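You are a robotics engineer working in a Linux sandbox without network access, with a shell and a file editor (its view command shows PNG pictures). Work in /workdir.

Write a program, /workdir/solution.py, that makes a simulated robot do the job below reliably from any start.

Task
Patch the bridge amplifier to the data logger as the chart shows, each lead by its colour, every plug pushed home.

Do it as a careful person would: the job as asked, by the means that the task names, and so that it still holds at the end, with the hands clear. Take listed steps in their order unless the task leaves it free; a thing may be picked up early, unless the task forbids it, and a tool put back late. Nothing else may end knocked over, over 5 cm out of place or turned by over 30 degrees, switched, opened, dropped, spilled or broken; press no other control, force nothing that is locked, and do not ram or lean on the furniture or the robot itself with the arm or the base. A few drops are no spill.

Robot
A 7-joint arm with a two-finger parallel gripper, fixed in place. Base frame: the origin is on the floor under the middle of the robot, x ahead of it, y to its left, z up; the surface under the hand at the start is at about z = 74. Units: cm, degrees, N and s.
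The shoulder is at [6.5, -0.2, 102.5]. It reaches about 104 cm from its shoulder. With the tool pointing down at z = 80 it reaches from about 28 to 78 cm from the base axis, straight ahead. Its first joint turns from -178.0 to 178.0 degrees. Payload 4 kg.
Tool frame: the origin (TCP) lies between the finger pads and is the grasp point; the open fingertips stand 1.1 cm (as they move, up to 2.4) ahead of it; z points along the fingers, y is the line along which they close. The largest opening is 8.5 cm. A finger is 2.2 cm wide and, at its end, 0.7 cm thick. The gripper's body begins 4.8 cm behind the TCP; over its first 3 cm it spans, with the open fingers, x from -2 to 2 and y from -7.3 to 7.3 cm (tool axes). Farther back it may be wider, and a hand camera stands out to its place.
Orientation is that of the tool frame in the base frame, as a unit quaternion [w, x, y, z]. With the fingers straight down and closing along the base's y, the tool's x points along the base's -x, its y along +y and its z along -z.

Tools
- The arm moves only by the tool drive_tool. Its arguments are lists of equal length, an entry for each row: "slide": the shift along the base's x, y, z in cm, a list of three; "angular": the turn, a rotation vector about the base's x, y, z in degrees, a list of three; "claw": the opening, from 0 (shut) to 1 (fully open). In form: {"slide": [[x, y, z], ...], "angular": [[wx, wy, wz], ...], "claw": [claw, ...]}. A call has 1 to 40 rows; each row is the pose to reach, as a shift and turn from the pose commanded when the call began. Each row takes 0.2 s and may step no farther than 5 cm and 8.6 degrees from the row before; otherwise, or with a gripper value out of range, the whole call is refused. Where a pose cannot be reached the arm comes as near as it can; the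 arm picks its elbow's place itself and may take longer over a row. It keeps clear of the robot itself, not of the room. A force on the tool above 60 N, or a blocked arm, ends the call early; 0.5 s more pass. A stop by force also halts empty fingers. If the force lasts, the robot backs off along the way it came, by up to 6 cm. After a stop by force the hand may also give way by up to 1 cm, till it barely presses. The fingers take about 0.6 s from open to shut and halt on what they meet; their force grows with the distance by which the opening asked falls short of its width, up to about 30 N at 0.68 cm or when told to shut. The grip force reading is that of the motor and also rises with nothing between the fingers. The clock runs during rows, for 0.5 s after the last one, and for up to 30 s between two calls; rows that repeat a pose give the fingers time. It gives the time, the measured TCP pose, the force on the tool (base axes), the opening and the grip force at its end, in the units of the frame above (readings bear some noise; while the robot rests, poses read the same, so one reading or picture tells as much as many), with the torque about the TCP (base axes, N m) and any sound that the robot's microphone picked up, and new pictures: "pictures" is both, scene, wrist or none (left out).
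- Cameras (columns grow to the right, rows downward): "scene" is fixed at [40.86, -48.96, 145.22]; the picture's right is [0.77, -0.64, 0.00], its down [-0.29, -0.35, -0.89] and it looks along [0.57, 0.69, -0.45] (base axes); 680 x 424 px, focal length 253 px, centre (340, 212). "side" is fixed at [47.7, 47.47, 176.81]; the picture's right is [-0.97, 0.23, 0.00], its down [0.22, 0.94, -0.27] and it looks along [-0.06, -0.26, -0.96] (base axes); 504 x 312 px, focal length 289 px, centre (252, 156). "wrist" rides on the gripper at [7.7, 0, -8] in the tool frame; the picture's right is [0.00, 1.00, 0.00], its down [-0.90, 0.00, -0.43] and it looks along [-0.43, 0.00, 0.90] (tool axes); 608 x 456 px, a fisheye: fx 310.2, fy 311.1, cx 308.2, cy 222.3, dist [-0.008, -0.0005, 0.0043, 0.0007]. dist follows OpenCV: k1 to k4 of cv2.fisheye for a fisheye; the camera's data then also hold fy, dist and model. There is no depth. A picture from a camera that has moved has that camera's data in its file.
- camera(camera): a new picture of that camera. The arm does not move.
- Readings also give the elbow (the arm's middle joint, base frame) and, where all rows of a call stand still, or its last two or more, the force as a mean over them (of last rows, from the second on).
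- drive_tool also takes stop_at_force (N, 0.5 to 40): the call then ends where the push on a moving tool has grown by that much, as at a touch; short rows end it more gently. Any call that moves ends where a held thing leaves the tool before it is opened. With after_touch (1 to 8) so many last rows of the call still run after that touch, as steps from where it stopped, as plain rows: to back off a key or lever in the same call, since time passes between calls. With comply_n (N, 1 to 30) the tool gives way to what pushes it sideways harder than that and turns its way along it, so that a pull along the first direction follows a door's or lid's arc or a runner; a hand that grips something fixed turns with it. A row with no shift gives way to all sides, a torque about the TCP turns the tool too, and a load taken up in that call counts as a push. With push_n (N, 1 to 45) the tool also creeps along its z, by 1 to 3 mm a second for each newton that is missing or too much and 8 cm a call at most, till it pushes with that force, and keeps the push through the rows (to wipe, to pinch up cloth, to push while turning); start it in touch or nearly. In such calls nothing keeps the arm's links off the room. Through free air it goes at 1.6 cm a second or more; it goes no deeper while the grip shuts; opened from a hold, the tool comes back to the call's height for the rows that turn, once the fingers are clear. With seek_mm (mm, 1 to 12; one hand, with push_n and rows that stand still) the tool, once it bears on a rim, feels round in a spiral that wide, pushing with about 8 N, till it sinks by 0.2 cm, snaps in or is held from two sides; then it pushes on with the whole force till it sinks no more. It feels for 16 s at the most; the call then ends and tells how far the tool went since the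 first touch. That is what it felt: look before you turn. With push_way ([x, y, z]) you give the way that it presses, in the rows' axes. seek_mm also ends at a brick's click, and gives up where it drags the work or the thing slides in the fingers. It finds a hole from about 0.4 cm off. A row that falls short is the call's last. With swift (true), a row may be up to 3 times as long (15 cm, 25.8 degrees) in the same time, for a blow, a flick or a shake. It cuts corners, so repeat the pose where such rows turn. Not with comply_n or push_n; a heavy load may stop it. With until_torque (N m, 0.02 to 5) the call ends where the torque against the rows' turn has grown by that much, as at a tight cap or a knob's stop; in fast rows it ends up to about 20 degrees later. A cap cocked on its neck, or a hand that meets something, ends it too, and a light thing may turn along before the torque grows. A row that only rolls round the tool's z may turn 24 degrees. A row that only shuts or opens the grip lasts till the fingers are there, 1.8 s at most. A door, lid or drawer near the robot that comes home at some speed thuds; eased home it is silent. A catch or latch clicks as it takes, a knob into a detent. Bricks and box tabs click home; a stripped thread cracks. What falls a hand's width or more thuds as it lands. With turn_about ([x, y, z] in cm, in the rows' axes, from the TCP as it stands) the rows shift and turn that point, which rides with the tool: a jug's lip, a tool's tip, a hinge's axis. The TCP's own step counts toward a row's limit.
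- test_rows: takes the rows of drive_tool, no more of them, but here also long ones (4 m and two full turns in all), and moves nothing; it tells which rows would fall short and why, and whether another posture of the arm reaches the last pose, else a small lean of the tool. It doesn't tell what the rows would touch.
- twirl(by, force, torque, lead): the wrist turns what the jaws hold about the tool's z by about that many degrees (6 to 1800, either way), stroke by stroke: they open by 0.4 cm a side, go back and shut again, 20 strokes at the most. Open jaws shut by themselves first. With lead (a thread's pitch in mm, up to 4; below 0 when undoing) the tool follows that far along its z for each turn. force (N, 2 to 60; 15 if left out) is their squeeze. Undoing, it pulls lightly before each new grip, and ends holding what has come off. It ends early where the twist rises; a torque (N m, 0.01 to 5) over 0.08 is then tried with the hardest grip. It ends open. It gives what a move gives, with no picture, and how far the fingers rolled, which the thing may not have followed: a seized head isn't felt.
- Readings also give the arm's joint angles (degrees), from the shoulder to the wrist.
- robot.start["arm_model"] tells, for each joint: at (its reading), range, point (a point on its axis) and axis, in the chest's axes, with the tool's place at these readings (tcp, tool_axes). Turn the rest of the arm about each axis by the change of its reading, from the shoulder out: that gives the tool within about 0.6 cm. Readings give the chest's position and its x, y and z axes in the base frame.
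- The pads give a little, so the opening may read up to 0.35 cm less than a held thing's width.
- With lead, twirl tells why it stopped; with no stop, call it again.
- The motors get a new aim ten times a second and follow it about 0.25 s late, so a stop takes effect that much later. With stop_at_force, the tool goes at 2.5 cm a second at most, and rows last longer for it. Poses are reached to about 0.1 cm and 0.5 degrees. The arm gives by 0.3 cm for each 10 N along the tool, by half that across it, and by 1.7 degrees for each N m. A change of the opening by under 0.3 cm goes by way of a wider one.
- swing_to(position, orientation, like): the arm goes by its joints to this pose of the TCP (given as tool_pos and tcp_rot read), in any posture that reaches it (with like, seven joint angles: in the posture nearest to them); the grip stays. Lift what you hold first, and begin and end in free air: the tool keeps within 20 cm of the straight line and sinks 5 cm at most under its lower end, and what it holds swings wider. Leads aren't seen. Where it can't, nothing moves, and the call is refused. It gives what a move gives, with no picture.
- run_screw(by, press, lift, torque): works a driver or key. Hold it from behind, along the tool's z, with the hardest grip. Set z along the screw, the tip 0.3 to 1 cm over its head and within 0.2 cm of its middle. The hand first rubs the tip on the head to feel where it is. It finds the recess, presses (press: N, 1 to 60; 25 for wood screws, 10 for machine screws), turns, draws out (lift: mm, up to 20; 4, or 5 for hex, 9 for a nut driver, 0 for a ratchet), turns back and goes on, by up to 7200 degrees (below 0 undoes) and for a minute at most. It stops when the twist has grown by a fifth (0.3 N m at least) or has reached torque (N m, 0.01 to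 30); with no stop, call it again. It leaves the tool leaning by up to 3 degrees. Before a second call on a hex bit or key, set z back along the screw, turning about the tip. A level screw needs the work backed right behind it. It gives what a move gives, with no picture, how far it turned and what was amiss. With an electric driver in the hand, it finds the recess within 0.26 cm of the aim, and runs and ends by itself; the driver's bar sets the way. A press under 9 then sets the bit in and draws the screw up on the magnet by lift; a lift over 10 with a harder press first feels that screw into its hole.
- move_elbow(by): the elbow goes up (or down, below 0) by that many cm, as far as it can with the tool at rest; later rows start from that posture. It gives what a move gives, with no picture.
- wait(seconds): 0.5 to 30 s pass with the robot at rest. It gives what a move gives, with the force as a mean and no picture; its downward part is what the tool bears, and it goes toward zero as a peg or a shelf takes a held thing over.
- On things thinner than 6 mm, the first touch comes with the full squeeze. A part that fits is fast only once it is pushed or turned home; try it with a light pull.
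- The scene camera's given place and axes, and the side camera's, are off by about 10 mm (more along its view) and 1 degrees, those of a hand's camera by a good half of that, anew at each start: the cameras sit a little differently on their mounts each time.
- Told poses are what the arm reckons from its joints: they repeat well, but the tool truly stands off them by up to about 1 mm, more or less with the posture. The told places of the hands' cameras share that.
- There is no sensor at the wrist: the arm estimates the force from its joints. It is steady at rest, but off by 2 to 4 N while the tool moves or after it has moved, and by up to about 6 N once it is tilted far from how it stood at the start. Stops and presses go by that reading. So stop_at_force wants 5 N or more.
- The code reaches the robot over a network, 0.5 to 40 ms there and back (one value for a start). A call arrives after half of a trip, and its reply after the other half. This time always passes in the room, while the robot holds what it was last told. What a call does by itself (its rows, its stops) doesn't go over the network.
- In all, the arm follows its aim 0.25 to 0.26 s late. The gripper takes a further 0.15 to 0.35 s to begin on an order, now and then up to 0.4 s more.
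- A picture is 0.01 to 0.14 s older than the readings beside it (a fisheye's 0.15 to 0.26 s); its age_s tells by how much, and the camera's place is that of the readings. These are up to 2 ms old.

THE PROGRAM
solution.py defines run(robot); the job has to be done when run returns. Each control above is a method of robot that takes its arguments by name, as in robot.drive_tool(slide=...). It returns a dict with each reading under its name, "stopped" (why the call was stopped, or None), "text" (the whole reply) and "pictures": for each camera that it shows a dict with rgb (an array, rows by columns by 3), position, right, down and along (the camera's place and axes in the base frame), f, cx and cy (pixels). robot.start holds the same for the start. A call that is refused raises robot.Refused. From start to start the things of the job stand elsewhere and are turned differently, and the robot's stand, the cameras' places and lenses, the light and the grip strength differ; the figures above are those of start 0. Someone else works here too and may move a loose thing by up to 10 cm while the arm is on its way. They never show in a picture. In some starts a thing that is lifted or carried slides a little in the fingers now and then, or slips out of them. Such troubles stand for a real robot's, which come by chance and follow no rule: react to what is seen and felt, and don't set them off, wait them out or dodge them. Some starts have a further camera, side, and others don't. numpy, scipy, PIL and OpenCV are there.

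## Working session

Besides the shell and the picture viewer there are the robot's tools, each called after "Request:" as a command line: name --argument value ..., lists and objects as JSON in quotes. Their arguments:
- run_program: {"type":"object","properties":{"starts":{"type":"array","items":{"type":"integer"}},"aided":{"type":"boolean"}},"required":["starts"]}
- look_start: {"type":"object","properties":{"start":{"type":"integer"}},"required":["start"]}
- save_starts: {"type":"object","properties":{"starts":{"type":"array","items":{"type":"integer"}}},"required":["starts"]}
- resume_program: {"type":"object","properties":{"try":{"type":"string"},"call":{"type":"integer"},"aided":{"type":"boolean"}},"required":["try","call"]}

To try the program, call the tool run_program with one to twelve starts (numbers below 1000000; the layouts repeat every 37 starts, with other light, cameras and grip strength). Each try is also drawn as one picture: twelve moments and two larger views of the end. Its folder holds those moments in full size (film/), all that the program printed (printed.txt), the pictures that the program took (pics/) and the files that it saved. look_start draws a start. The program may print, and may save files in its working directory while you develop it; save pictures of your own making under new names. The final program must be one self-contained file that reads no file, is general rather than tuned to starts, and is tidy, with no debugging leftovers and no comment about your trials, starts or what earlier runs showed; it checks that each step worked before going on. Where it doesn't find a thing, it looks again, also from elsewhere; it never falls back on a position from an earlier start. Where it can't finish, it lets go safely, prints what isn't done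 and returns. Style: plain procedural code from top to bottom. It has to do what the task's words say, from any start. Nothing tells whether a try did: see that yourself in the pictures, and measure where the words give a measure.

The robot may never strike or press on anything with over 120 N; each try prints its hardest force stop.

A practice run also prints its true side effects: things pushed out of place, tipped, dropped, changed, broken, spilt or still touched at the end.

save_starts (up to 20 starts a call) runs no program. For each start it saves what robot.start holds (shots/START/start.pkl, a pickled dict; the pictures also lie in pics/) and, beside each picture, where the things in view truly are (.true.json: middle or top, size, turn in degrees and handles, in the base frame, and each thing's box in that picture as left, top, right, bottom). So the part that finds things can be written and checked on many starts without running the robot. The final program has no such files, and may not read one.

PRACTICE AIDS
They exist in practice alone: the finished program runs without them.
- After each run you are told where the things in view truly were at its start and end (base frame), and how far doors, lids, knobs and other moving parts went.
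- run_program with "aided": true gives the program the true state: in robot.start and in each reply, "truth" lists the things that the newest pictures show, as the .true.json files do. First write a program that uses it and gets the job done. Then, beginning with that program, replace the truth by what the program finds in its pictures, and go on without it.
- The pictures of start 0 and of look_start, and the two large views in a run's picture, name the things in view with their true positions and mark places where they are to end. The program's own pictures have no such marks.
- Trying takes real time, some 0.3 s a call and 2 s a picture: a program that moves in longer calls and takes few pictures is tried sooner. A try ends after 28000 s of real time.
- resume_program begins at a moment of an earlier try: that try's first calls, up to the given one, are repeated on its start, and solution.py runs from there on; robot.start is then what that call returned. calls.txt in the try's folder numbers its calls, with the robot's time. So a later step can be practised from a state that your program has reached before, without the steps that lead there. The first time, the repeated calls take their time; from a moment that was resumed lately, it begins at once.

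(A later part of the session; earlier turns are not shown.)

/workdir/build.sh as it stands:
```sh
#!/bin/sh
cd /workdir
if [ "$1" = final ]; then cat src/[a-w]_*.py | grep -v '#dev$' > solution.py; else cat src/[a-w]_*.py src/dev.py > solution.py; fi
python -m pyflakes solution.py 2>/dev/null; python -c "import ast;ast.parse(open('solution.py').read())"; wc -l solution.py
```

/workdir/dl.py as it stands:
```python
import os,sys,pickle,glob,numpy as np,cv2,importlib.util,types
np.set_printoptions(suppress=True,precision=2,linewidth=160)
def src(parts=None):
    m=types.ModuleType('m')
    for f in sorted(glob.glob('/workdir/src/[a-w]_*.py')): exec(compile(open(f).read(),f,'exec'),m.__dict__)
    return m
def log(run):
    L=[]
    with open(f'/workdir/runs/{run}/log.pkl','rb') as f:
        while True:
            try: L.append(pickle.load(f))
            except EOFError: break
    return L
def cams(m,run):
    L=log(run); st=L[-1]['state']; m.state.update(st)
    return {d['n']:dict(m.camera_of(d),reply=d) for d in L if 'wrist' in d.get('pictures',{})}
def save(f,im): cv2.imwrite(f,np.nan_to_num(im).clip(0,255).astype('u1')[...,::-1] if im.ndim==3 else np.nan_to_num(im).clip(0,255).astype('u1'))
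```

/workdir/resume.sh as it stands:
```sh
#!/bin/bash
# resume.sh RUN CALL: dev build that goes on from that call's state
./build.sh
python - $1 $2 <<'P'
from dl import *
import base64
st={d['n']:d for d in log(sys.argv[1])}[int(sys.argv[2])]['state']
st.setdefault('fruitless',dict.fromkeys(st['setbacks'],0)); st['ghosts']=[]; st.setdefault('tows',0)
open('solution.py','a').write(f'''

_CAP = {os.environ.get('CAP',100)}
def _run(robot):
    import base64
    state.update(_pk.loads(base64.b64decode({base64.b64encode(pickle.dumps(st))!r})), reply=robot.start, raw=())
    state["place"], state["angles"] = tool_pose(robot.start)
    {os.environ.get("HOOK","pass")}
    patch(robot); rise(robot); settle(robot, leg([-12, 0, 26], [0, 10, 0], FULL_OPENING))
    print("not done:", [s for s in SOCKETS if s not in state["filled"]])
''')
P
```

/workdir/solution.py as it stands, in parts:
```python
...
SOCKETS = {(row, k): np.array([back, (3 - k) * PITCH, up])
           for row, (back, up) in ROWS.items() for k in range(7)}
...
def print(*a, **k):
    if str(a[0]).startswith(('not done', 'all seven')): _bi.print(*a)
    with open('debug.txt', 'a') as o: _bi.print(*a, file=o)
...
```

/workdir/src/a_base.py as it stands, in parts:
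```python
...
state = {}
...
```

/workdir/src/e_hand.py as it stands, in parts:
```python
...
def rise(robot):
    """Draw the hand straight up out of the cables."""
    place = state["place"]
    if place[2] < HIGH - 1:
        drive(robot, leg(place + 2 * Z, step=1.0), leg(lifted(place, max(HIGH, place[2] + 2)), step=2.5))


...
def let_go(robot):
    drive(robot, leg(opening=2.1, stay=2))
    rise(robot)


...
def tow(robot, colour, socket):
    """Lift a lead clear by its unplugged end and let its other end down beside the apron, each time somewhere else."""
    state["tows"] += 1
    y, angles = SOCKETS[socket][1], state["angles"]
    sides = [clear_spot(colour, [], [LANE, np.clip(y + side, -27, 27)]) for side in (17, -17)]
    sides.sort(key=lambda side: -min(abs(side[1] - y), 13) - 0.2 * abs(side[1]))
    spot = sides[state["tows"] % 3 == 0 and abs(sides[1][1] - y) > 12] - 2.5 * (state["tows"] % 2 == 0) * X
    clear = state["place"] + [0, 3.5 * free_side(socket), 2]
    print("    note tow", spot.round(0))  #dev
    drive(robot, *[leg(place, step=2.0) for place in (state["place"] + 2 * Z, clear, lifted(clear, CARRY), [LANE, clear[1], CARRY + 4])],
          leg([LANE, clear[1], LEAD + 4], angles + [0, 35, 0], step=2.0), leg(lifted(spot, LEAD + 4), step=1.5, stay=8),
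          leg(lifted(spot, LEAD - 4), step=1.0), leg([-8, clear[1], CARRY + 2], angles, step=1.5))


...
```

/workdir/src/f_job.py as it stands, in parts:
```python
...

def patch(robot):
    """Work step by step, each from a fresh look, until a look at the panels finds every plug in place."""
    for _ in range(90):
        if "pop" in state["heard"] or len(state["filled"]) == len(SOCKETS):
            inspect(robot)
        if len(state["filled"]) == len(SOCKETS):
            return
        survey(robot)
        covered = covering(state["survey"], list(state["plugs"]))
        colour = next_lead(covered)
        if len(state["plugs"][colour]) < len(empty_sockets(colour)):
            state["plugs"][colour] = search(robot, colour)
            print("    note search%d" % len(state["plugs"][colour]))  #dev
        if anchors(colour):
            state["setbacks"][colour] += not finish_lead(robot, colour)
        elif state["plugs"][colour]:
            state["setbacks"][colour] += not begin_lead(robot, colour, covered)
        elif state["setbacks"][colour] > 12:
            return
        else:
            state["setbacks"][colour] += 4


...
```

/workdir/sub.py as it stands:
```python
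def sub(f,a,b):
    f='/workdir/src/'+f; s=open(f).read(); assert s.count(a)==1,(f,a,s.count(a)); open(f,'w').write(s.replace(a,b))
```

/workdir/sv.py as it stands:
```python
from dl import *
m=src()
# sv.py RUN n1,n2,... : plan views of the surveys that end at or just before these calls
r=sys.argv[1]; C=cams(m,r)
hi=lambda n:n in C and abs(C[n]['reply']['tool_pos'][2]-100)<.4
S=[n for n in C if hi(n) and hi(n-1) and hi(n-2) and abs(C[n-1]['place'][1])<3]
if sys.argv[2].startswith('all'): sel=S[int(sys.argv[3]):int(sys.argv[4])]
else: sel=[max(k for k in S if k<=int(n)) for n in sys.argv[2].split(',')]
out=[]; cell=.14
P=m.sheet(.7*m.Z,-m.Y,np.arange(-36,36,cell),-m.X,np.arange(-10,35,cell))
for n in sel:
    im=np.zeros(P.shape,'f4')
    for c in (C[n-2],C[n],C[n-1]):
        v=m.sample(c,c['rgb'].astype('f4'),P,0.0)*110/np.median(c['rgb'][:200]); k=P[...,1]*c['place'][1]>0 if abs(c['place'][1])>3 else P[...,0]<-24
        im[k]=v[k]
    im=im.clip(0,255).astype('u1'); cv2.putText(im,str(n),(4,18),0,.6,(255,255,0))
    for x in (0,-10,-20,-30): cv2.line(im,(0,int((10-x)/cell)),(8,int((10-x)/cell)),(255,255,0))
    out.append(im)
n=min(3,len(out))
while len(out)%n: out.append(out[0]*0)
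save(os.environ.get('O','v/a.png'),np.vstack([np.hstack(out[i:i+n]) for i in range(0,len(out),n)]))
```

View /workdir/v/a.png

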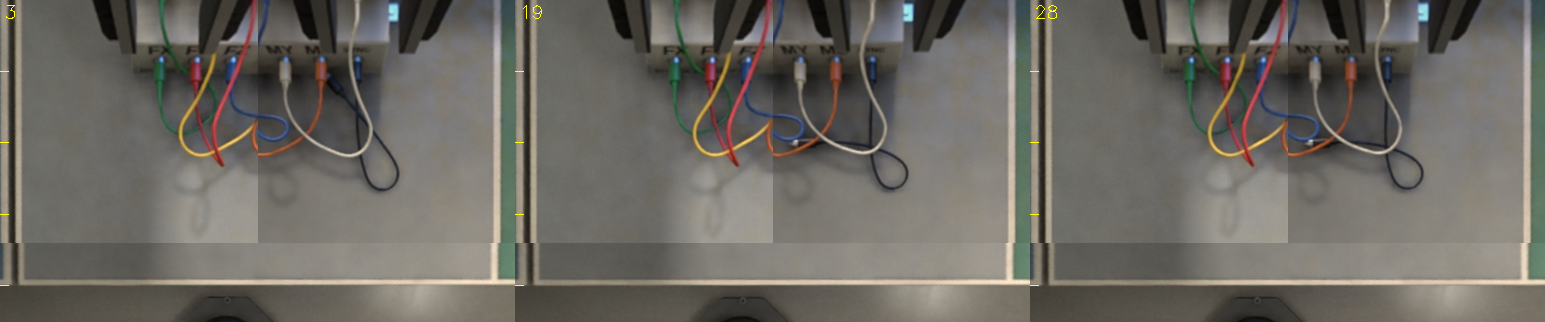

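```bash
cd /workdir; python - <<'E'
from sub import sub
sub('e_hand.py','''np.clip(y + side, -24, 24)''','''np.clip(y + side, -27, 27)''')
sub('e_hand.py','''-min(abs(side[1] - y), 15) - 0.2 * abs(side[1]))''','''-min(abs(side[1] - y), 13) - 0.2 * abs(side[1]))''')
sub('e_hand.py''','''+ (6, 9)[state["tows"] % 2 == 0] * X''','''- 2.5 * (state["tows"] % 2 == 0) * X''')
E
CAP=45 HOOK='state["fruitless"]["black"]=3' ./resume.sh 014_start33 270
```

```text
1310 solution.py
```

Request:
resume_program --try "014_start33" --call 270

```text
start 33: the program ran to its end; ended at 904 s after 39 calls; force stops 0; side effects: none; picture: runs/019_start33/film.png
truly, at the start (base frame, cm): red lead middle [32.1, 46.7, 74.3]; red plug middle [33.5, 56.8, 74.7], turned 159.0 degrees; red plug middle [37.8, 55.2, 74.7], turned 159.0 degrees; green lead middle [45.2, 20.5, 74.3]; green plug middle [53.9, 25.9, 74.7], turned 109.0 degrees; green plug middle [55.4, 21.5, 74.7], turned 109.0 degrees; blue lead middle [27.7, 39.0, 74.5]; blue plug middle [27.8, 49.2, 74.7], turned 166.0 degrees; blue plug middle [32.3, 48.1, 74.7], turned 165.0 degrees; yellow lead middle [40.7, 25.8, 74.3]; yellow plug middle [46.6, 34.1, 74.7], turned 131.0 degrees; yellow plug middle [49.7, 30.6, 74.7], turned 131.0 degrees; white lead middle [65.0, -0.3, 74.3]; white plug middle [67.7, 9.5, 74.7], turned 151.0 degrees; white plug middle [71.7, 7.3, 74.7], turned 151.0 degrees; orange lead middle [31.5, 24.1, 74.3]
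truly, at the end (base frame, cm): red lead middle [42.8, 35.9, 80.9]; red plug middle [53.0, 42.5, 84.2], turned 135.0 degrees; red plug middle [45.9, 41.9, 77.4], turned 135.0 degrees; green lead middle [43.2, 41.1, 77.5]; green plug middle [42.6, 45.2, 77.4], turned 135.0 degrees; green plug middle [46.5, 49.1, 84.2], turned 134.0 degrees; blue lead middle [50.2, 30.8, 80.5]; blue plug middle [59.5, 36.0, 84.3], turned 135.0 degrees; blue plug middle [49.1, 38.7, 77.4], turned 135.0 degrees; yellow lead middle [43.6, 36.3, 79.4]; yellow plug middle [49.7, 45.8, 84.2], turned 136.0 degrees; yellow plug middle [52.4, 35.4, 77.4], turned 135.0 degrees; white lead middle [56.5, 23.6, 79.1]; white plug middle [55.6, 32.1, 77.4], turned 135.0 degrees; white plug middle [66.0, 29.5, 84.3], turned 134.0 degrees; orange lead middle [50.5, 29.9, 78.4]
not done: []
```

```bash
cd /workdir; R=$(ls runs | tail -1); python ev.py $R; python sv.py $R all 0 3
```

```text
== 019_start33
#0 start
#3 job black L5 (-10,-14,z2.0,-168) a-0.05 POP#8 tow [-16. -27.   0.] h SNAP
#19 job black L5 (-20,-32,-94) g-0.8/0:0.13 a0.80 a0.75 h h SNAP
#38 inspect
#39 not done: []
```

View /workdir/v/a.png

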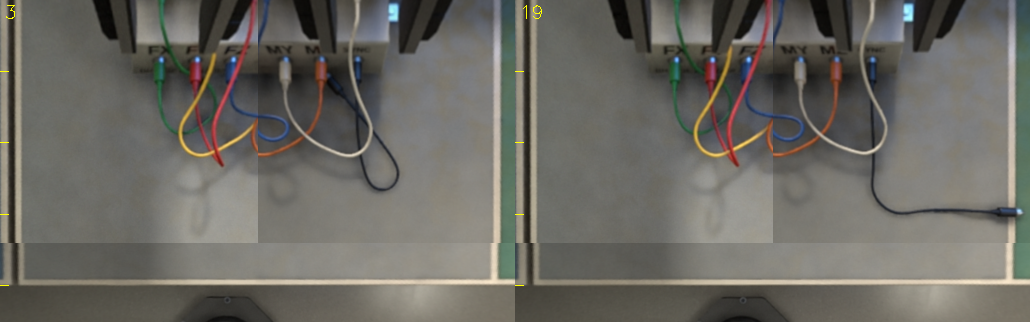

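```bash
cd /workdir; python - <<'E'
from sub import sub
sub('e_hand.py','''- 2.5 * (state["tows"] % 2 == 0) * X''','''+ 2.5 * (state["tows"] % 2 == 0) * X''')
sub('f_job.py','''    for _ in range(90):''','''    for _ in range(75):''')
sub('f_job.py','''        if len(state["filled"]) == len(SOCKETS):
            return''','''        if len(state["filled"]) == len(SOCKETS) or state["tows"] > 9:
            return''')
sub('f_job.py','''    patch(robot)
    rise(robot)
''','''    try:
        patch(robot)
    except robot.Refused as refusal:
        print("a move was refused:", refusal)
        let_go(robot)
    rise(robot)
''')
E
./build.sh; python -m pyflakes solution.py 2>&1 | head
```

```text
1314 solution.py
python3.13: No module named pyflakes
```

Request:
run_program --starts '[70,74,75,76,79,86,88,89,90,92]'

```text
start 70: the program ran to its end; ended at 812 s after 302 calls; force stops 0; side effects: none; picture: runs/020_start70/film.png
truly, at the start (base frame, cm): red lead middle [32.1, 46.7, 74.3]; red plug middle [33.5, 56.8, 74.7], turned 159.0 degrees; red plug middle [37.8, 55.2, 74.7], turned 159.0 degrees; green lead middle [45.2, 20.5, 74.3]; green plug middle [53.9, 25.9, 74.7], turned 109.0 degrees; green plug middle [55.4, 21.5, 74.7], turned 109.0 degrees; blue lead middle [27.7, 39.0, 74.5]; blue plug middle [27.8, 49.2, 74.7], turned 166.0 degrees; blue plug middle [32.3, 48.1, 74.7], turned 165.0 degrees; yellow lead middle [40.7, 25.8, 74.3]; yellow plug middle [46.6, 34.1, 74.7], turned 131.0 degrees; yellow plug middle [49.7, 30.6, 74.7], turned 131.0 degrees; white lead middle [65.0, -0.3, 74.3]; white plug middle [67.7, 9.5, 74.7], turned 151.0 degrees; white plug middle [71.7, 7.3, 74.7], turned 151.0 degrees; orange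 lead middle [31.5, 24.1, 74.3]
truly, at the end (base frame, cm): red lead middle [42.4, 36.8, 80.7]; red plug middle [53.0, 42.5, 84.2], turned 135.0 degrees; red plug middle [42.6, 45.2, 77.4], turned 135.0 degrees; green lead middle [42.3, 38.0, 81.2]; green plug middle [45.9, 41.9, 77.4], turned 135.0 degrees; green plug middle [46.5, 49.0, 84.2], turned 135.0 degrees; blue lead middle [50.4, 31.0, 79.1]; blue plug middle [59.5, 36.0, 84.2], turned 135.0 degrees; blue plug middle [49.1, 38.6, 77.4], turned 135.0 degrees; yellow lead middle [44.3, 37.5, 78.9]; yellow plug middle [52.4, 35.4, 77.4], turned 135.0 degrees; yellow plug middle [49.8, 45.7, 84.1], turned 137.0 degrees; white lead middle [56.1, 23.1, 79.5]; white plug middle [55.6, 32.1, 77.4], turned 135.0 degrees; white plug middle [66.0, 29.5, 84.2], turned 135.0 degrees; orange lead middle [49.7, 30.4, 78.8]
all seven leads are patched

start 74: the program ran to its end; ended at 805 s after 305 calls; force stops 0; side effects: none; picture: runs/020_start74/film.png
truly, at the start (base frame, cm): red lead middle [22.5, 46.1, 74.3]; red plug middle [24.6, 56.0, 74.7], turned 156.0 degrees; red plug middle [28.8, 54.2, 74.7], turned 154.0 degrees; green lead middle [37.8, 12.0, 74.5]; green plug middle [41.8, 21.5, 74.7], turned 146.0 degrees; green plug middle [46.1, 17.9, 74.7], turned 140.0 degrees; blue lead middle [21.7, 35.9, 74.3]; blue plug middle [26.6, 44.6, 74.7], turned 139.0 degrees; blue plug middle [29.5, 42.4, 74.7], turned 142.0 degrees; yellow lead middle [40.9, 21.3, 74.3]; yellow plug middle [43.6, 31.1, 74.7], turned 151.0 degrees; yellow plug middle [47.7, 28.9, 74.7], turned 152.0 degrees; white lead middle [55.7, 8.6, 74.3]; white plug middle [64.1, 14.8, 74.7], turned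 103.0 degrees; white plug middle [65.1, 10.3, 74.7], turned 103.0 degrees; orange lead middle [33.5, 28.5, 74.3]
truly, at the end (base frame, cm): red lead middle [36.1, 36.5, 79.8]; red plug middle [45.9, 42.5, 84.2], turned 135.0 degrees; red plug middle [35.6, 45.1, 77.4], turned 135.0 degrees; green lead middle [33.3, 39.9, 79.3]; green plug middle [38.8, 41.9, 77.4], turned 135.0 degrees; green plug middle [39.4, 49.0, 84.2], turned 135.0 degrees; blue lead middle [44.1, 31.1, 78.4]; blue plug middle [52.4, 36.0, 84.2], turned 134.0 degrees; blue plug middle [42.1, 38.6, 77.4], turned 135.0 degrees; yellow lead middle [36.9, 36.8, 80.1]; yellow plug middle [45.3, 35.4, 77.4], turned 135.0 degrees; yellow plug middle [42.7, 45.7, 84.2], turned 137.0 degrees; white lead middle [49.8, 22.9, 79.5]; white plug middle [48.6, 32.2, 77.4], turned 135.0 degrees; white plug middle [59.0, 29.5, 84.2], turned 135.0 degrees; orange lead middle [43.2, 31.0, 78.2]
all seven leads are patched

start 75: the program ran to its end; ended at 913 s after 342 calls; force stops 0; side effects: none; picture: runs/020_start75/film.png
truly, at the start (base frame, cm): red lead middle [29.8, 58.6, 74.5]; red plug middle [29.7, 69.0, 74.7], turned 160.0 degrees; red plug middle [34.0, 67.5, 74.7], turned 160.0 degrees; green lead middle [47.1, 28.5, 74.8]; green plug middle [49.6, 38.2, 74.7], turned 154.0 degrees; green plug middle [53.9, 36.1, 74.7], turned 155.0 degrees; blue lead middle [22.0, 51.4, 74.3]; blue plug middle [26.8, 60.4, 74.7], turned 139.0 degrees; blue plug middle [30.3, 57.4, 74.7], turned 139.0 degrees; yellow lead middle [34.8, 29.6, 74.3]; yellow plug middle [40.2, 38.3, 74.7], turned 135.0 degrees; yellow plug middle [43.4, 35.0, 74.7], turned 135.0 degrees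; white lead middle [58.1, 11.2, 74.3]; white plug middle [62.1, 20.5, 74.7], turned 143.0 degrees; white plug middle [65.8, 17.8, 74.7], turned 144.0 degrees; orange lead middle [30.2, 44.7, 74.3]
truly, at the end (base frame, cm): red lead middle [40.2, 47.5, 80.1]; red plug middle [49.5, 53.1, 84.2], turned 135.0 degrees; red plug middle [39.1, 55.8, 77.4], turned 135.0 degrees; green lead middle [38.6, 48.6, 80.8]; green plug middle [42.3, 52.5, 77.4], turned 134.0 degrees; green plug middle [43.0, 59.6, 84.2], turned 136.0 degrees; blue lead middle [46.9, 40.7, 79.9]; blue plug middle [56.0, 46.7, 84.2], turned 135.0 degrees; blue plug middle [45.6, 49.3, 77.4], turned 135.0 degrees; yellow lead middle [40.5, 48.2, 79.0]; yellow plug middle [48.8, 46.0, 77.4], turned 135.0 degrees; yellow plug middle [46.1, 56.4, 84.1], turned 132.0 degrees; white lead middle [52.6, 34.1, 79.0]; white plug middle [52.1, 42.8, 77.4], turned 135.0 degrees; white plug middle [62.5, 40.2, 84.2], turned 134.0 degrees; orange lead middle [46.8, 41.1, 78.0]
all seven leads are patched

start 76: the program ran to its end; ended at 899 s after 332 calls; force stops 0; side effects: none; picture: runs/020_start76/film.png
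truly, at the start (base frame, cm): red lead middle [22.5, 59.0, 74.3]; red plug middle [24.5, 69.0, 74.7], turned 156.0 degrees; red plug middle [28.7, 67.1, 74.7], turned 156.0 degrees; green lead middle [40.2, 24.7, 74.5]; green plug middle [41.2, 34.7, 74.7], turned 161.0 degrees; green plug middle [45.6, 33.4, 74.7], turned 162.0 degrees; blue lead middle [7.4, 57.1, 74.3]; blue plug middle [16.1, 62.5, 74.7], turned 109.0 degrees; blue plug middle [17.6, 58.1, 74.7], turned 109.0 degrees; yellow lead middle [40.9, 33.2, 74.3]; yellow plug middle [41.5, 43.4, 74.7], turned 164.0 degrees; yellow plug middle [46.0, 42.1, 74.7], turned 163.0 degrees; white lead middle [55.6, 24.1, 74.3]; white plug middle [64.3, 29.6, 74.7], turned 109.0 degrees; white plug middle [65.7, 25.2, 74.7], turned 109.0 degrees; orange lead middle [24.6, 49.8, 74.3]
truly, at the end (base frame, cm): red lead middle [36.3, 51.6, 80.8]; red plug middle [45.9, 56.7, 84.3], turned 136.0 degrees; red plug middle [35.6, 59.3, 77.4], turned 135.0 degrees; green lead middle [33.4, 54.2, 79.2]; green plug middle [38.8, 56.1, 77.4], turned 135.0 degrees; green plug middle [39.4, 63.2, 84.2], turned 135.0 degrees; blue lead middle [42.4, 44.4, 81.2]; blue plug middle [52.4, 50.2, 84.2], turned 135.0 degrees; blue plug middle [42.1, 52.8, 77.4], turned 135.0 degrees; yellow lead middle [37.1, 51.9, 78.7]; yellow plug middle [45.3, 49.6, 77.4], turned 135.0 degrees; yellow plug middle [42.6, 60.0, 84.2], turned 134.0 degrees; white lead middle [49.3, 37.2, 79.2]; white plug middle [48.6, 46.3, 77.4], turned 135.0 degrees; white plug middle [58.9, 43.7, 84.2], turned 135.0 degrees; orange lead middle [43.0, 43.8, 78.5]
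all seven leads are patched

start 79: the program ran to its end; ended at 807 s after 309 calls; force stops 0; side effects: none; picture: runs/020_start79/film.png
truly, at the start (base frame, cm): red lead middle [29.7, 46.3, 74.3]; red plug middle [31.2, 56.6, 74.7], turned 151.0 degrees; red plug middle [35.2, 54.4, 74.7], turned 151.0 degrees; green lead middle [46.0, 14.9, 74.3]; green plug middle [50.0, 24.2, 74.7], turned 144.0 degrees; green plug middle [53.7, 21.5, 74.7], turned 144.0 degrees; blue lead middle [17.7, 35.2, 74.3]; blue plug middle [21.2, 44.8, 74.7], turned 147.0 degrees; blue plug middle [25.1, 42.3, 74.7], turned 147.0 degrees; yellow lead middle [37.4, 23.0, 74.3]; yellow plug middle [43.3, 31.3, 74.7], turned 131.0 degrees; yellow plug middle [46.4, 27.9, 74.7], turned 131.0 degrees; white lead middle [69.4, 5.1, 74.3]; white plug middle [70.1, 15.2, 74.7], turned 163.0 degrees; white plug middle [74.5, 13.9, 74.7], turned 163.0 degrees; orange lead middle [30.1, 26.7, 74.3]
truly, at the end (base frame, cm): red lead middle [43.1, 36.6, 80.6]; red plug middle [53.0, 42.5, 84.2], turned 135.0 degrees; red plug middle [42.6, 45.1, 77.4], turned 135.0 degrees; green lead middle [40.0, 40.8, 78.8]; green plug middle [45.9, 41.9, 77.4], turned 135.0 degrees; green plug middle [46.5, 49.0, 84.2], turned 135.0 degrees; blue lead middle [50.3, 30.9, 79.0]; blue plug middle [59.5, 36.0, 84.2], turned 134.0 degrees; blue plug middle [49.1, 38.6, 77.4], turned 136.0 degrees; yellow lead middle [44.2, 37.7, 78.8]; yellow plug middle [52.4, 35.4, 77.4], turned 135.0 degrees; yellow plug middle [49.8, 45.8, 84.2], turned 136.0 degrees; white lead middle [56.1, 23.1, 79.4]; white plug middle [55.6, 32.2, 77.4], turned 135.0 degrees; white plug middle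 [66.0, 29.5, 84.2], turned 135.0 degrees; orange lead middle [49.7, 30.2, 78.8]
all seven leads are patched

start 86: the program ran to its end; ended at 801 s after 304 calls; force stops 0; side effects: none; picture: runs/020_start86/film.png
truly, at the start (base frame, cm): red lead middle [13.4, 43.8, 74.3]; red plug middle [22.0, 49.4, 74.7], turned 110.0 degrees; red plug middle [23.5, 45.0, 74.7], turned 110.0 degrees; green lead middle [44.1, 24.7, 74.3]; green plug middle [48.0, 34.1, 74.7], turned 145.0 degrees; green plug middle [51.7, 31.4, 74.7], turned 145.0 degrees; blue lead middle [21.3, 51.3, 74.5]; blue plug middle [26.5, 60.0, 74.7], turned 133.0 degrees; blue plug middle [29.7, 56.6, 74.7], turned 133.0 degrees; yellow lead middle [36.5, 32.1, 74.3]; yellow plug middle [40.2, 41.6, 74.7], turned 146.0 degrees; yellow plug middle [44.0, 39.0, 74.7], turned 146.0 degrees; white lead middle [52.3, 10.4, 74.3]; white plug middle [56.4, 19.7, 74.7], turned 143.0 degrees; white plug middle [60.1, 16.9, 74.7], turned 143.0 degrees; orange lead middle [23.8, 35.9, 74.3]
truly, at the end (base frame, cm): red lead middle [36.4, 43.7, 80.1]; red plug middle [45.9, 49.6, 84.2], turned 135.0 degrees; red plug middle [35.5, 52.2, 77.4], turned 135.0 degrees; green lead middle [36.5, 44.9, 81.2]; green plug middle [38.8, 49.0, 77.4], turned 135.0 degrees; green plug middle [39.4, 56.1, 84.3], turned 135.0 degrees; blue lead middle [41.8, 37.6, 81.2]; blue plug middle [52.4, 43.1, 84.2], turned 135.0 degrees; blue plug middle [42.1, 45.7, 77.4], turned 135.0 degrees; yellow lead middle [37.1, 44.4, 79.1]; yellow plug middle [45.3, 42.5, 77.4], turned 134.0 degrees; yellow plug middle [42.7, 52.8, 84.2], turned 136.0 degrees; white lead middle [48.8, 30.3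, 79.7]; white plug middle [48.6, 39.2, 77.4], turned 135.0 degrees; white plug middle [59.0, 36.6, 84.2], turned 135.0 degrees; orange lead middle [43.0, 37.0, 78.2]
all seven leads are patched

start 88: the program ran to its end; ended at 914 s after 332 calls; force stops 0; side effects: none; picture: runs/020_start88/film.png
truly, at the start (base frame, cm): red lead middle [24.6, 50.6, 74.7]; red plug middle [26.7, 60.8, 74.7], turned 141.0 degrees; red plug middle [30.3, 58.0, 74.7], turned 141.0 degrees; green lead middle [38.9, 12.5, 74.3]; green plug middle [41.3, 22.4, 74.7], turned 153.0 degrees; green plug middle [45.4, 20.4, 74.7], turned 153.0 degrees; blue lead middle [13.9, 48.7, 74.3]; blue plug middle [22.7, 53.7, 74.7], turned 106.0 degrees; blue plug middle [24.0, 49.3, 74.7], turned 107.0 degrees; yellow lead middle [37.4, 21.7, 74.3]; yellow plug middle [38.7, 31.7, 74.7], turned 162.0 degrees; yellow plug middle [43.1, 30.3, 74.7], turned 162.0 degrees; white lead middle [57.0, 16.2, 74.3]; white plug middle [64.6, 23.0, 74.7], turned 119.0 degrees; white plug middle [66.8, 18.9, 74.7], turned 119.0 degrees; orange lead middle [22.9, 34.2, 74.3]
truly, at the end (base frame, cm): red lead middle [37.8, 37.3, 78.1]; red plug middle [45.9, 42.5, 84.2], turned 134.0 degrees; red plug middle [35.5, 45.2, 77.4], turned 135.0 degrees; green lead middle [33.2, 41.9, 78.1]; green plug middle [38.8, 41.9, 77.4], turned 135.0 degrees; green plug middle [39.4, 49.0, 84.2], turned 136.0 degrees; blue lead middle [42.5, 30.3, 81.2]; blue plug middle [52.4, 36.0, 84.2], turned 135.0 degrees; blue plug middle [42.1, 38.7, 77.4], turned 135.0 degrees; yellow lead middle [36.8, 37.5, 79.1]; yellow plug middle [45.3, 35.4, 77.4], turned 134.0 degrees; yellow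 plug middle [42.6, 45.8, 84.2], turned 133.0 degrees; white lead middle [49.2, 23.1, 79.3]; white plug middle [48.6, 32.2, 77.4], turned 135.0 degrees; white plug middle [59.0, 29.5, 84.2], turned 135.0 degrees; orange lead middle [42.9, 29.7, 78.6]
all seven leads are patched

start 89: the program crashed; ended at 1736 s after 651 calls; force stops 0; side effects: patch black lead a is still touched; picture: runs/020_start89/film.png
truly, at the start (base frame, cm): red lead middle [21.3, 47.2, 74.3]; red plug middle [27.3, 55.4, 74.7], turned 131.0 degrees; red plug middle [30.3, 51.9, 74.7], turned 131.0 degrees; green lead middle [37.2, 23.5, 74.9]; green plug middle [45.4, 29.4, 74.7], turned -45.0 degrees; green plug middle [45.9, 24.5, 74.7], turned -98.0 degrees; blue lead middle [12.7, 53.7, 74.3]; blue plug middle [20.2, 60.6, 74.7], turned 120.0 degrees; blue plug middle [22.4, 56.6, 74.7], turned 120.0 degrees; yellow lead middle [34.7, 26.0, 74.3]; yellow plug middle [35.6, 36.2, 74.7], turned 163.0 degrees; yellow plug middle [40.0, 34.6, 74.7], turned 162.0 degrees; white lead middle [52.6, 11.7, 74.3]; white plug middle [60.4, 18.3, 74.7], turned 117.0 degrees; white plug middle [62.5, 14.2, 74.7], turned 117.0 degrees; orange lead middle [23.7, 35.3, 74.3]
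truly, at the end (base frame, cm): red lead middle [39.4, 43.5, 79.8]; red plug middle [46.0, 49.6, 84.1], turned 136.0 degrees; red plug middle [35.6, 52.0, 77.4], turned 141.0 degrees; green lead middle [33.7, 50.3, 78.5]; green plug middle [38.8, 48.9, 77.4], turned -43.0 degrees; green plug middle [39.4, 56.1, 84.2], turned 131.0 degrees; blue lead middle [44.2, 37.6, 79.2]; blue plug middle [52.4, 43.1, 84.2], turned 133.0 degrees; blue plug middle [42.1, 45.7, 77.4], turned 135.0 degrees; yellow lead middle [39.3, 35.9, 79.9]; yellow plug middle [44.0, 43.6, 75.8], turned 57.0 degrees; yellow plug middle [44.5, 40.4, 74.7], turned 99.0 degrees; white lead middle [50.0, 31.7, 77.6]; white plug middle [48.5, 39.2, 77.4], turned 135.0 degrees; white plug middle [58.9, 36.6, 84.2], turned 134.0 degrees; orange lead middle [43.3, 35.8, 79.6]
Traceback (most recent call last):
  File "solution.py", line 1313, in run
    try: _run(_Spy(robot))
         ~~~~^^^^^^^^^^^^^
  File "solution.py", line 1275, in run
    patch(robot)
    ~~~~~^^^^^^^
  File "solution.py", line 1251, in patch
    state["setbacks"][colour] += not finish_lead(robot, colour)
                                     ~~~~~~~~~~~^^^^^^^^^^^^^^^
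  File "solution.py", line 1231, in finish_lead
    return move_plug(robot, colour, plugs[0], empty_sockets(colour)[0])
  File "solution.py", line 1066, in move_plug
    elif not (held_well(look(robot, leg(state["place"] + 1.5 * Z, step=0.7)), colour, grip) and plug_in(robot, colour, grip, socket)):
                                                                                                ~~~~~~~^^^^^^^^^^^^^^^^^^^^^^^^^^^^^
  File "solution.py", line 1029, in plug_in
    if push_home(robot, mouth - (grip["behind"] - 0.1) * X, angles):
       ~~~~~~~~~^^^^^^^^^^^^^^^^^^^^^^^^^^^^^^^^^^^^^^^^^^^^^^^^^^^
  File "solution.py", line 996, in push_home
    settle(robot, leg(aim - 0.7 * X, angles, step=1.0))
    ~~~~~~^^^^^^^^^^^^^^^^^^^^^^^^^^^^^^^^^^^^^^^^^^^^^
  File "solution.py", line 170, in settle
    reply = drive(robot, *legs, leg(stay=2), **options)
  File "solution.py", line 153, in drive
    reply = robot.drive_tool(
  File "solution.py", line 1302, in g
    if s.n > _CAP: raise RuntimeError('cap')
                   ^^^^^^^^^^^^^^^^^^^^^^^^^
RuntimeError: cap

start 90: the program ran to its end; ended at 971 s after 370 calls; force stops 0; side effects: none; picture: runs/020_start90/film.png
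truly, at the start (base frame, cm): red lead middle [44.4, 32.1, 74.3]; red plug middle [54.5, 32.7, 74.7], turned 81.0 degrees; red plug middle [53.8, 28.2, 74.7], turned 81.0 degrees; green lead middle [33.4, -8.8, 74.3]; green plug middle [42.2, -3.7, 74.7], turned 107.0 degrees; green plug middle [43.5, -8.2, 74.7], turned 107.0 degrees; blue lead middle [37.2, 25.6, 74.3]; blue plug middle [47.3, 26.7, 74.7], turned 83.0 degrees; blue plug middle [46.8, 22.1, 74.7], turned 83.0 degrees; yellow lead middle [33.0, 2.5, 74.3]; yellow plug middle [42.5, 6.2, 74.7], turned 98.0 degrees; yellow plug middle [43.2, 1.6, 74.7], turned 98.0 degrees; white lead middle [38.7, -26.4, 74.3]; white plug middle [48.3, -23.1, 74.7], turned 96.0 degrees; white plug middle [48.8, -27.6, 74.7], turned 96.0 degrees; orange lead middle [31.8, 10.6, 74.3]
truly, at the end (base frame, cm): red lead middle [46.7, 10.2, 80.4]; red plug middle [57.6, 7.6, 84.2], turned 89.0 degrees; red plug middle [52.1, 16.8, 77.4], turned 90.0 degrees; green lead middle [47.4, 15.7, 78.6]; green plug middle [52.1, 12.2, 77.4], turned 90.0 degrees; green plug middle [57.5, 16.8, 84.2], turned 90.0 degrees; blue lead middle [47.4, 1.4, 79.1]; blue plug middle [57.5, -1.6, 84.2], turned 89.0 degrees; blue plug middle [52.1, 7.6, 77.4], turned 90.0 degrees; yellow lead middle [46.8, 9.9, 78.2]; yellow plug middle [57.6, 12.2, 84.2], turned 90.0 degrees; yellow plug middle [52.1, 3.0, 77.4], turned 90.0 degrees; white lead middle [46.6, -8.4, 79.0]; white plug middle [52.1, -1.6, 77.4], turned 90.0 degrees; white plug middle [57.5, -10.8, 84.2], turned 89.0 degrees; orange lead middle [46.5, 1.3, 78.9]
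all seven leads are patched

start 92: the program ran to its end; ended at 1058 s after 398 calls; force stops 0; side effects: none; picture: runs/020_start92/film.png
truly, at the start (base frame, cm): red lead middle [49.5, -14.6, 74.3]; red plug middle [59.1, -18.0, 74.7], turned 57.0 degrees; red plug middle [56.6, -21.9, 74.7], turned 57.0 degrees; green lead middle [34.2, -31.9, 74.3]; green plug middle [41.7, -38.8, 74.7], turned 34.0 degrees; green plug middle [37.9, -41.4, 74.7], turned 34.0 degrees; blue lead middle [62.4, -17.9, 74.3]; blue plug middle [70.7, -21.6, 74.7], turned 71.0 degrees; blue plug middle [69.2, -25.9, 74.7], turned 71.0 degrees; yellow lead middle [43.9, -20.3, 74.9]; yellow plug middle [46.6, -29.1, 74.7], turned -156.0 degrees; yellow plug middle [43.0, -30.3, 74.7], turned 172.0 degrees; white lead middle [21.2, -45.0, 74.3]; white plug middle [27.2, -53.4, 74.7], turned 19.0 degrees; white plug middle [22.8, -54.9, 74.7], turned 26.0 degrees; orange lead middle [41.4, -19.5, 74.3]
truly, at the end (base frame, cm): red lead middle [51.9, -30.8, 78.5]; red plug middle [56.7, -38.8, 84.2], turned 44.0 degrees; red plug middle [59.3, -28.5, 77.4], turned 45.0 degrees; green lead middle [54.9, -24.6, 81.7]; green plug middle [56.1, -31.7, 77.4], turned 45.0 degrees; green plug middle [63.2, -32.4, 84.2], turned 45.0 degrees; blue lead middle [44.6, -35.9, 81.4]; blue plug middle [50.2, -45.4, 84.2], turned 45.0 degrees; blue plug middle [52.8, -35.0, 77.4], turned 45.0 degrees; yellow lead middle [52.2, -30.9, 78.7]; yellow plug middle [49.5, -38.2, 77.4], turned 44.0 degrees; yellow plug middle [59.9, -35.6, 84.3], turned 44.0 degrees; white lead middle [37.3, -42.2, 79.1]; white plug middle [46.3, -41.5, 77.4], turned 45.0 degrees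; white plug middle [43.7, -51.9, 84.2], turned 45.0 degrees; orange lead middle [44.1, -36.4, 78.4]
all seven leads are patched
```

```bash
cd /workdir; for r in $(ls runs | grep ^020); do python ev.py $r | grep -v "g[-0-9./:]* h h SNAP$" | grep -v "^#[089] " | grep -v "g[-0-9./:]*$"; grep -h "chart:\|match" runs/$r/debug.txt | sed 's/array//g; s/, dtype=float32//g'; done
```

```text
== 020_start70
#113 job orange L3 (-14,6,76) g-2.8/0:0.78 a0.95 h h SNAP
#150 job black L5 (-2,-10,44) g-10.0/0:1.46 drag [-17. -18.   3.] False
#180 job blue A2 (-7,23,30) (-9,27,31) g-0.2/0:0.05 a-0.05 h h SNAP
#232 job red L2 (-4,27,31) g-0.2/0:0.2 a-0.05 h h SNAP
#282 job white L6 (-16,-23,-87) g-2.8/0:0.51 h a1.10? h SNAP
#301 inspect
#302 all seven leads are patched
    match [([0.91, 0.92]), ([0.72, 0.95]), ([0.83, 0.88])]
chart: red 1 to 3, green 2 to 1, blue 3 to 5, yellow 4 to 2, white 5 to 7, orange 6 to 4, black 7 to 6
== 020_start74
#166 job yellow S (-14,-6,15) (-13,-4,2) g-2.8/0:1.29 a0.80
#217 job red A0 (-0,25,19) (-2,29,21) g h h SNAP search1
#237 job red L2 (-2,11,-40) g-13.0/0:1.52 drag [-17.  17.   2.] False
#304 inspect
#305 all seven leads are patched
    match [([0.91, 0.94]), ([0.65, 0.95]), ([0.84, 0.9 ])]
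chart: red 1 to 3, green 2 to 1, blue 3 to 5, yellow 4 to 2, white 5 to 7, orange 6 to 4, black 7 to 6
== 020_start75
#111 job yellow S (-14,-4,2) (-13,1,0) g-0.8/0:0.25 a0.70
#145 job yellow L1 (-15,-16,-76) g-2.8/0:0.78 h h m0.87 SNAP
#164 job black S (-17,-9,3) (-15,-10,16) g-0.8/-12:0.5 nudge3.3 a0.95
#218 job white A4 (-10,-28,8) (-9,-32,8) g a-0.05 a-0.05 h h SNAP
#235 job white L6 (-17,-20,-86) g-2.8/0:0.54 h a1.25 H0.5/1.37
#254 job white L6 (-16,-21,-49) g-0.2/-12:0.23 h a0.45? h SNAP
#288 job red L2 (-14,30,62) g-0.2/0:0.28 h a-0.05 h SNAP
#341 inspect
#342 all seven leads are patched
    match [([0.83, 0.87]), ([0.61, 0.91]), ([0.89, 0.93])]
chart: red 1 to 3, green 2 to 1, blue 3 to 5, yellow 4 to 2, white 5 to 7, orange 6 to 4, black 7 to 6
== 020_start76
#130 job orange L3 (-10,6,59) g-4.0/0:1.34 drag [-16.   5.   2.] False
#178 job red L2 (-2,12,-33) g-8.5/0:1.43 drag [-17.  14.   2.] False
#224 job black A6 (-16,-20,25) (-16,-30,8) g1.5/0:0.38 a0.10? h h SNAP
#331 inspect
#332 all seven leads are patched
    match [([0.86, 0.89]), ([0.63, 0.96]), ([0.85, 0.91])]
chart: red 1 to 3, green 2 to 1, blue 3 to 5, yellow 4 to 2, white 5 to 7, orange 6 to 4, black 7 to 6
== 020_start79
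#78 job yellow L1 (-16,-16,-58) g1.5/0:0.38 a-0.45 a-0.40 a-0.45 h
#134 job orange L3 (-14,7,75) g-2.8/0:0.72 h a0.70 h SNAP
#255 job black L5 (-15,-30,-77) g h a-0.05 h SNAP
#308 inspect
#309 all seven leads are patched
    match [([0.86, 0.9 ]), ([0.69, 0.95]), ([0.9 , 0.94])]
chart: red 1 to 3, green 2 to 1, blue 3 to 5, yellow 4 to 2, white 5 to 7, orange 6 to 4, black 7 to 6
== 020_start86
#164 job black L5 (-18,-26,-71) g0.5/0:0.14 h a-0.05 h SNAP
#284 job red L2 (-9,30,57) g-2.8/0:0.41 h a0.70 h SNAP
#303 inspect
#304 all seven leads are patched
    match [([0.9, 0.9]), ([0.66, 0.92]), ([0.89, 0.89])]
chart: red 1 to 3, green 2 to 1, blue 3 to 5, yellow 4 to 2, white 5 to 7, orange 6 to 4, black 7 to 6
== 020_start88
#149 job black S (-11,-19,11) (-11,-15,3) g1.5/0:0.44 a0.05?
#182 job black L5 (-12,-30,-71) g a0.40? h h SNAP
#199 job white A4 (3,-22,-20) (1,-27,z1.0,-12) g-8.5/0:1.43 drag [-24. -13.   2.] False
#230 job white L6 (-14,-21,z0.9,-69) g-2.8/0:0.38 a0.95? h a0.80? h SNAP
#282 job blue S (-7,26,-41) (-8,24,-30) g-4.0/0:1.36 drag [-19.  32.   3.] False
#295 job blue A2 (-14,27,-18) (-14,31,-24) g h a0.25? h SNAP
#331 inspect
#332 all seven leads are patched
    match [([0.89, 0.91]), ([0.67, 0.96]), ([0.91, 0.92])]
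chart: red 1 to 3, green 2 to 1, blue 3 to 5, yellow 4 to 2, white 5 to 7, orange 6 to 4, black 7 to 6
== 020_start89
#61 job green A1 (-11,-9,-1) (-14,-13,-53) g-0.2/0:0.13 h a-0.05 h SNAP
#111 clear yellow (-24,7,28) g-8.5/0:1.43 empty
#123 clear yellow (-24,7,27) g-10.0/-12:1.56 empty
#135 clear yellow (-24,7,27) g-11.5/12:1.59 empty
#147 clear yellow (-24,7,27) g-2.8/0:2.03 a0.90
#233 job white L6 (-11,-17,-63) g-0.2/0:0.36 h a0.75? h SNAP
#250 clear black (-7,5,-27) g2.8/0:3.8 LEFT#259
#264 job orange A5 (-10,11,57) (-14,6,60) g-8.5/0:1.5 drag [-20.   5.   2.] False
#277 job orange A5 (-13,5,60) (-15,12,50) gone
#318 job orange A5 (-10,9,49) (-14,12,54) gone search1
#342 job black A6 (-9,-10,-39) (-7,10,z4.4,54) g-7.0/0:1.48 drag [-23.  -7.   2.] False search2
#358 job black A6 (-16,-12,-68) (-7,10,z4.5,56) g-0.2/0:0.11 h h SNAP search1
#378 job black L5 (-7,10,z4.6,56) g0.5/0:2.41 a-0.60 empty
#393 job black L5 (-8,10,z2.8,75) g4.2/0:3.14 H0/0.53
#410 job black L5 (-18,6,91) g-0.2/0:0.12 a0.70? h a0.85? h m0.46 m0.54 a0.70 h m0.66 m0.78 h m0.75 m0.86
#444 job black L5 (-16,8,69) g2.8/0:1.04 a0.70? a0.55? h h m0.44 m0.56 m0.58 m0.76 h m1.36 m2.00 h m2.00
#482 job black L5 (-17,3,z1.1,-130) g-0.2/24:0.49 a0.60? a1.25 h POP#496 THUD#496
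#498 job black L5 (-3,-18,z1.0,-39) g:NONE
#505 inspect amplifier 6 black
#508 job orange A5 (-8,8,56) (-13,8,54) g-8.5/0:1.61 drag [-20.  -4.   2.] False
#539 job orange L3 (-9,6,55) g-5.5/0:1.53 drag [-18.   5.   3.] False
#552 job orange L3 (-17,10,87) g-2.8/0:0.7 h h SNAP search2
#573 job black A6 (-4,-17,-38) (-8,11,z1.3,99) gone search1
#597 job black A6 (-16,-16,-65) (-7,11,-1) g-0.2/0:0.09 h h SNAP search1
#617 job black L5 (-8,10,18) g-0.8/-12:2.3 a0.70 a0.80 h POP#627 a1.15 h POP#629
#637 inspect amplifier 3 yellow logger 1 yellow
#640 job black L5 (-17,7,31) g1.5/12:0.82 a1.25? h h
    match [([0.89, 0.91]), ([0.68, 0.92]), ([0.9 , 0.93])]
chart: red 1 to 3, green 2 to 1, blue 3 to 5, yellow 4 to 2, white 5 to 7, orange 6 to 4, black 7 to 6
== 020_start90
#59 job yellow L1 (-15,17,69) g1.5/0:0.63 a-0.75 a-0.55 a-0.50 h
#148 job black A6 (2,-21,-12) (1,-26,-12) g-7.0/0:1.4 drag [-22. -16.   3.] False
#299 job white L6 (-17,-23,z0.9,-86) g2.8/0:0.7 nudge3.3 a0.20? h h SNAP
#369 inspect
#370 all seven leads are patched
    match [([0.9 , 0.92]), ([0.64, 0.93]), ([0.91, 0.94])]
chart: red 1 to 3, green 2 to 1, blue 3 to 5, yellow 4 to 2, white 5 to 7, orange 6 to 4, black 7 to 6
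== 020_start92
#42 job orange A5 (-17,1,-18) (-14,13,12) g-10.0/0:1.54 drag [-25.   7.   2.] False
#91 job yellow S (-14,-4,-7) (-13,-1,-11) g-0.8/0:0.53 a0.70
#107 job yellow A3 (-12,-1,30) (-15,-20,-31) g-4.0/0:1.35 drag [-21.  -5.   2.] False
#137 job yellow L1 (-16,-18,-89) g1.5/0:0.68 a-0.30 a-0.05 a-0.10 h h SNAP
#224 job white L6 (-16,-21,-76) g-2.8/0:0.57 h a0.45? h SNAP
#326 job green L0 (-16,-5,-88) g-2.8/0:0.67 h h SNAP search2
#347 job blue A2 (4,22,24) (2,27,25) g-7.0/0:1.46 drag [-22.  12.   2.] False
#397 inspect
#398 all seven leads are patched
    match [([0.89, 0.92]), ([0.64, 0.94]), ([0.92, 0.94])]
chart: red 1 to 3, green 2 to 1, blue 3 to 5, yellow 4 to 2, white 5 to 7, orange 6 to 4, black 7 to 6
```

```bash
cd /workdir; python ev.py 020_start89 0 345; python sv.py 020_start89 12,44,111,162,199,250,264,342,378,410,482,617
```

```text
== 020_start89
#0 start
#8 panels: 60 sightings of sockets, error 0.08 px
#9 chart: red 1 to 3, green 2 to 1, blue 3 to 5, yellow 4 to 2, white 5 to 7, orange 6 to 4, black 7 to 6
#12 clear orange (-12,12,-4) g
#27 job red A0 (-6,17,-4) (-5,22,-4) g h h SNAP
#44 job red L2 (-1,22,11) g-0.2/-24:0.3 h h SNAP
#61 job green A1 (-11,-9,-1) (-14,-13,-53) g-0.2/0:0.13 h a-0.05 h SNAP
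#78 job green L0 (-14,-8,-84) g1.5/0:0.45 h h SNAP
#96 job black S (-3,-2,-4) (-4,-8,-11) g
#111 clear yellow (-24,7,28) g-8.5/0:1.43 empty
#123 clear yellow (-24,7,27) g-10.0/-12:1.56 empty
#135 clear yellow (-24,7,27) g-11.5/12:1.59 empty
#147 clear yellow (-24,7,27) g-2.8/0:2.03 a0.90
#165 job yellow S (-16,14,20) (-16,6,10) g-0.2/0:0.16
#180 job yellow A3 (-15,6,-1) (-16,20,27) g-0.8/0:0.23 h h SNAP
#198 job yellow L1 (-12,12,70) g2.8/0:1.94 h h SNAP
#216 job white A4 (-8,-28,z1.0,-21) (-9,-32,z1.1,-19) g h h SNAP
#233 job white L6 (-11,-17,-63) g-0.2/0:0.36 h a0.75? h SNAP
#250 clear black (-7,5,-27) g2.8/0:3.8 LEFT#259
#264 job orange A5 (-10,11,57) (-14,6,60) g-8.5/0:1.5 drag [-20.   5.   2.] False
#277 job orange A5 (-13,5,60) (-15,12,50) gone
#283 job blue A2 (-8,26,-16) (-6,30,-16) g h h SNAP
#300 job blue L4 (-18,17,96) g-1.6/0:0.3 h h SNAP
#318 job orange A5 (-10,9,49) (-14,12,54) gone search1
#327 job orange S (-15,12,54) (-15,12,54) g-0.2/0:0.14
#342 job black A6 (-9,-10,-39) (-7,10,z4.4,54) g-7.0/0:1.48 drag [-23.  -7.   2.] False search2
```

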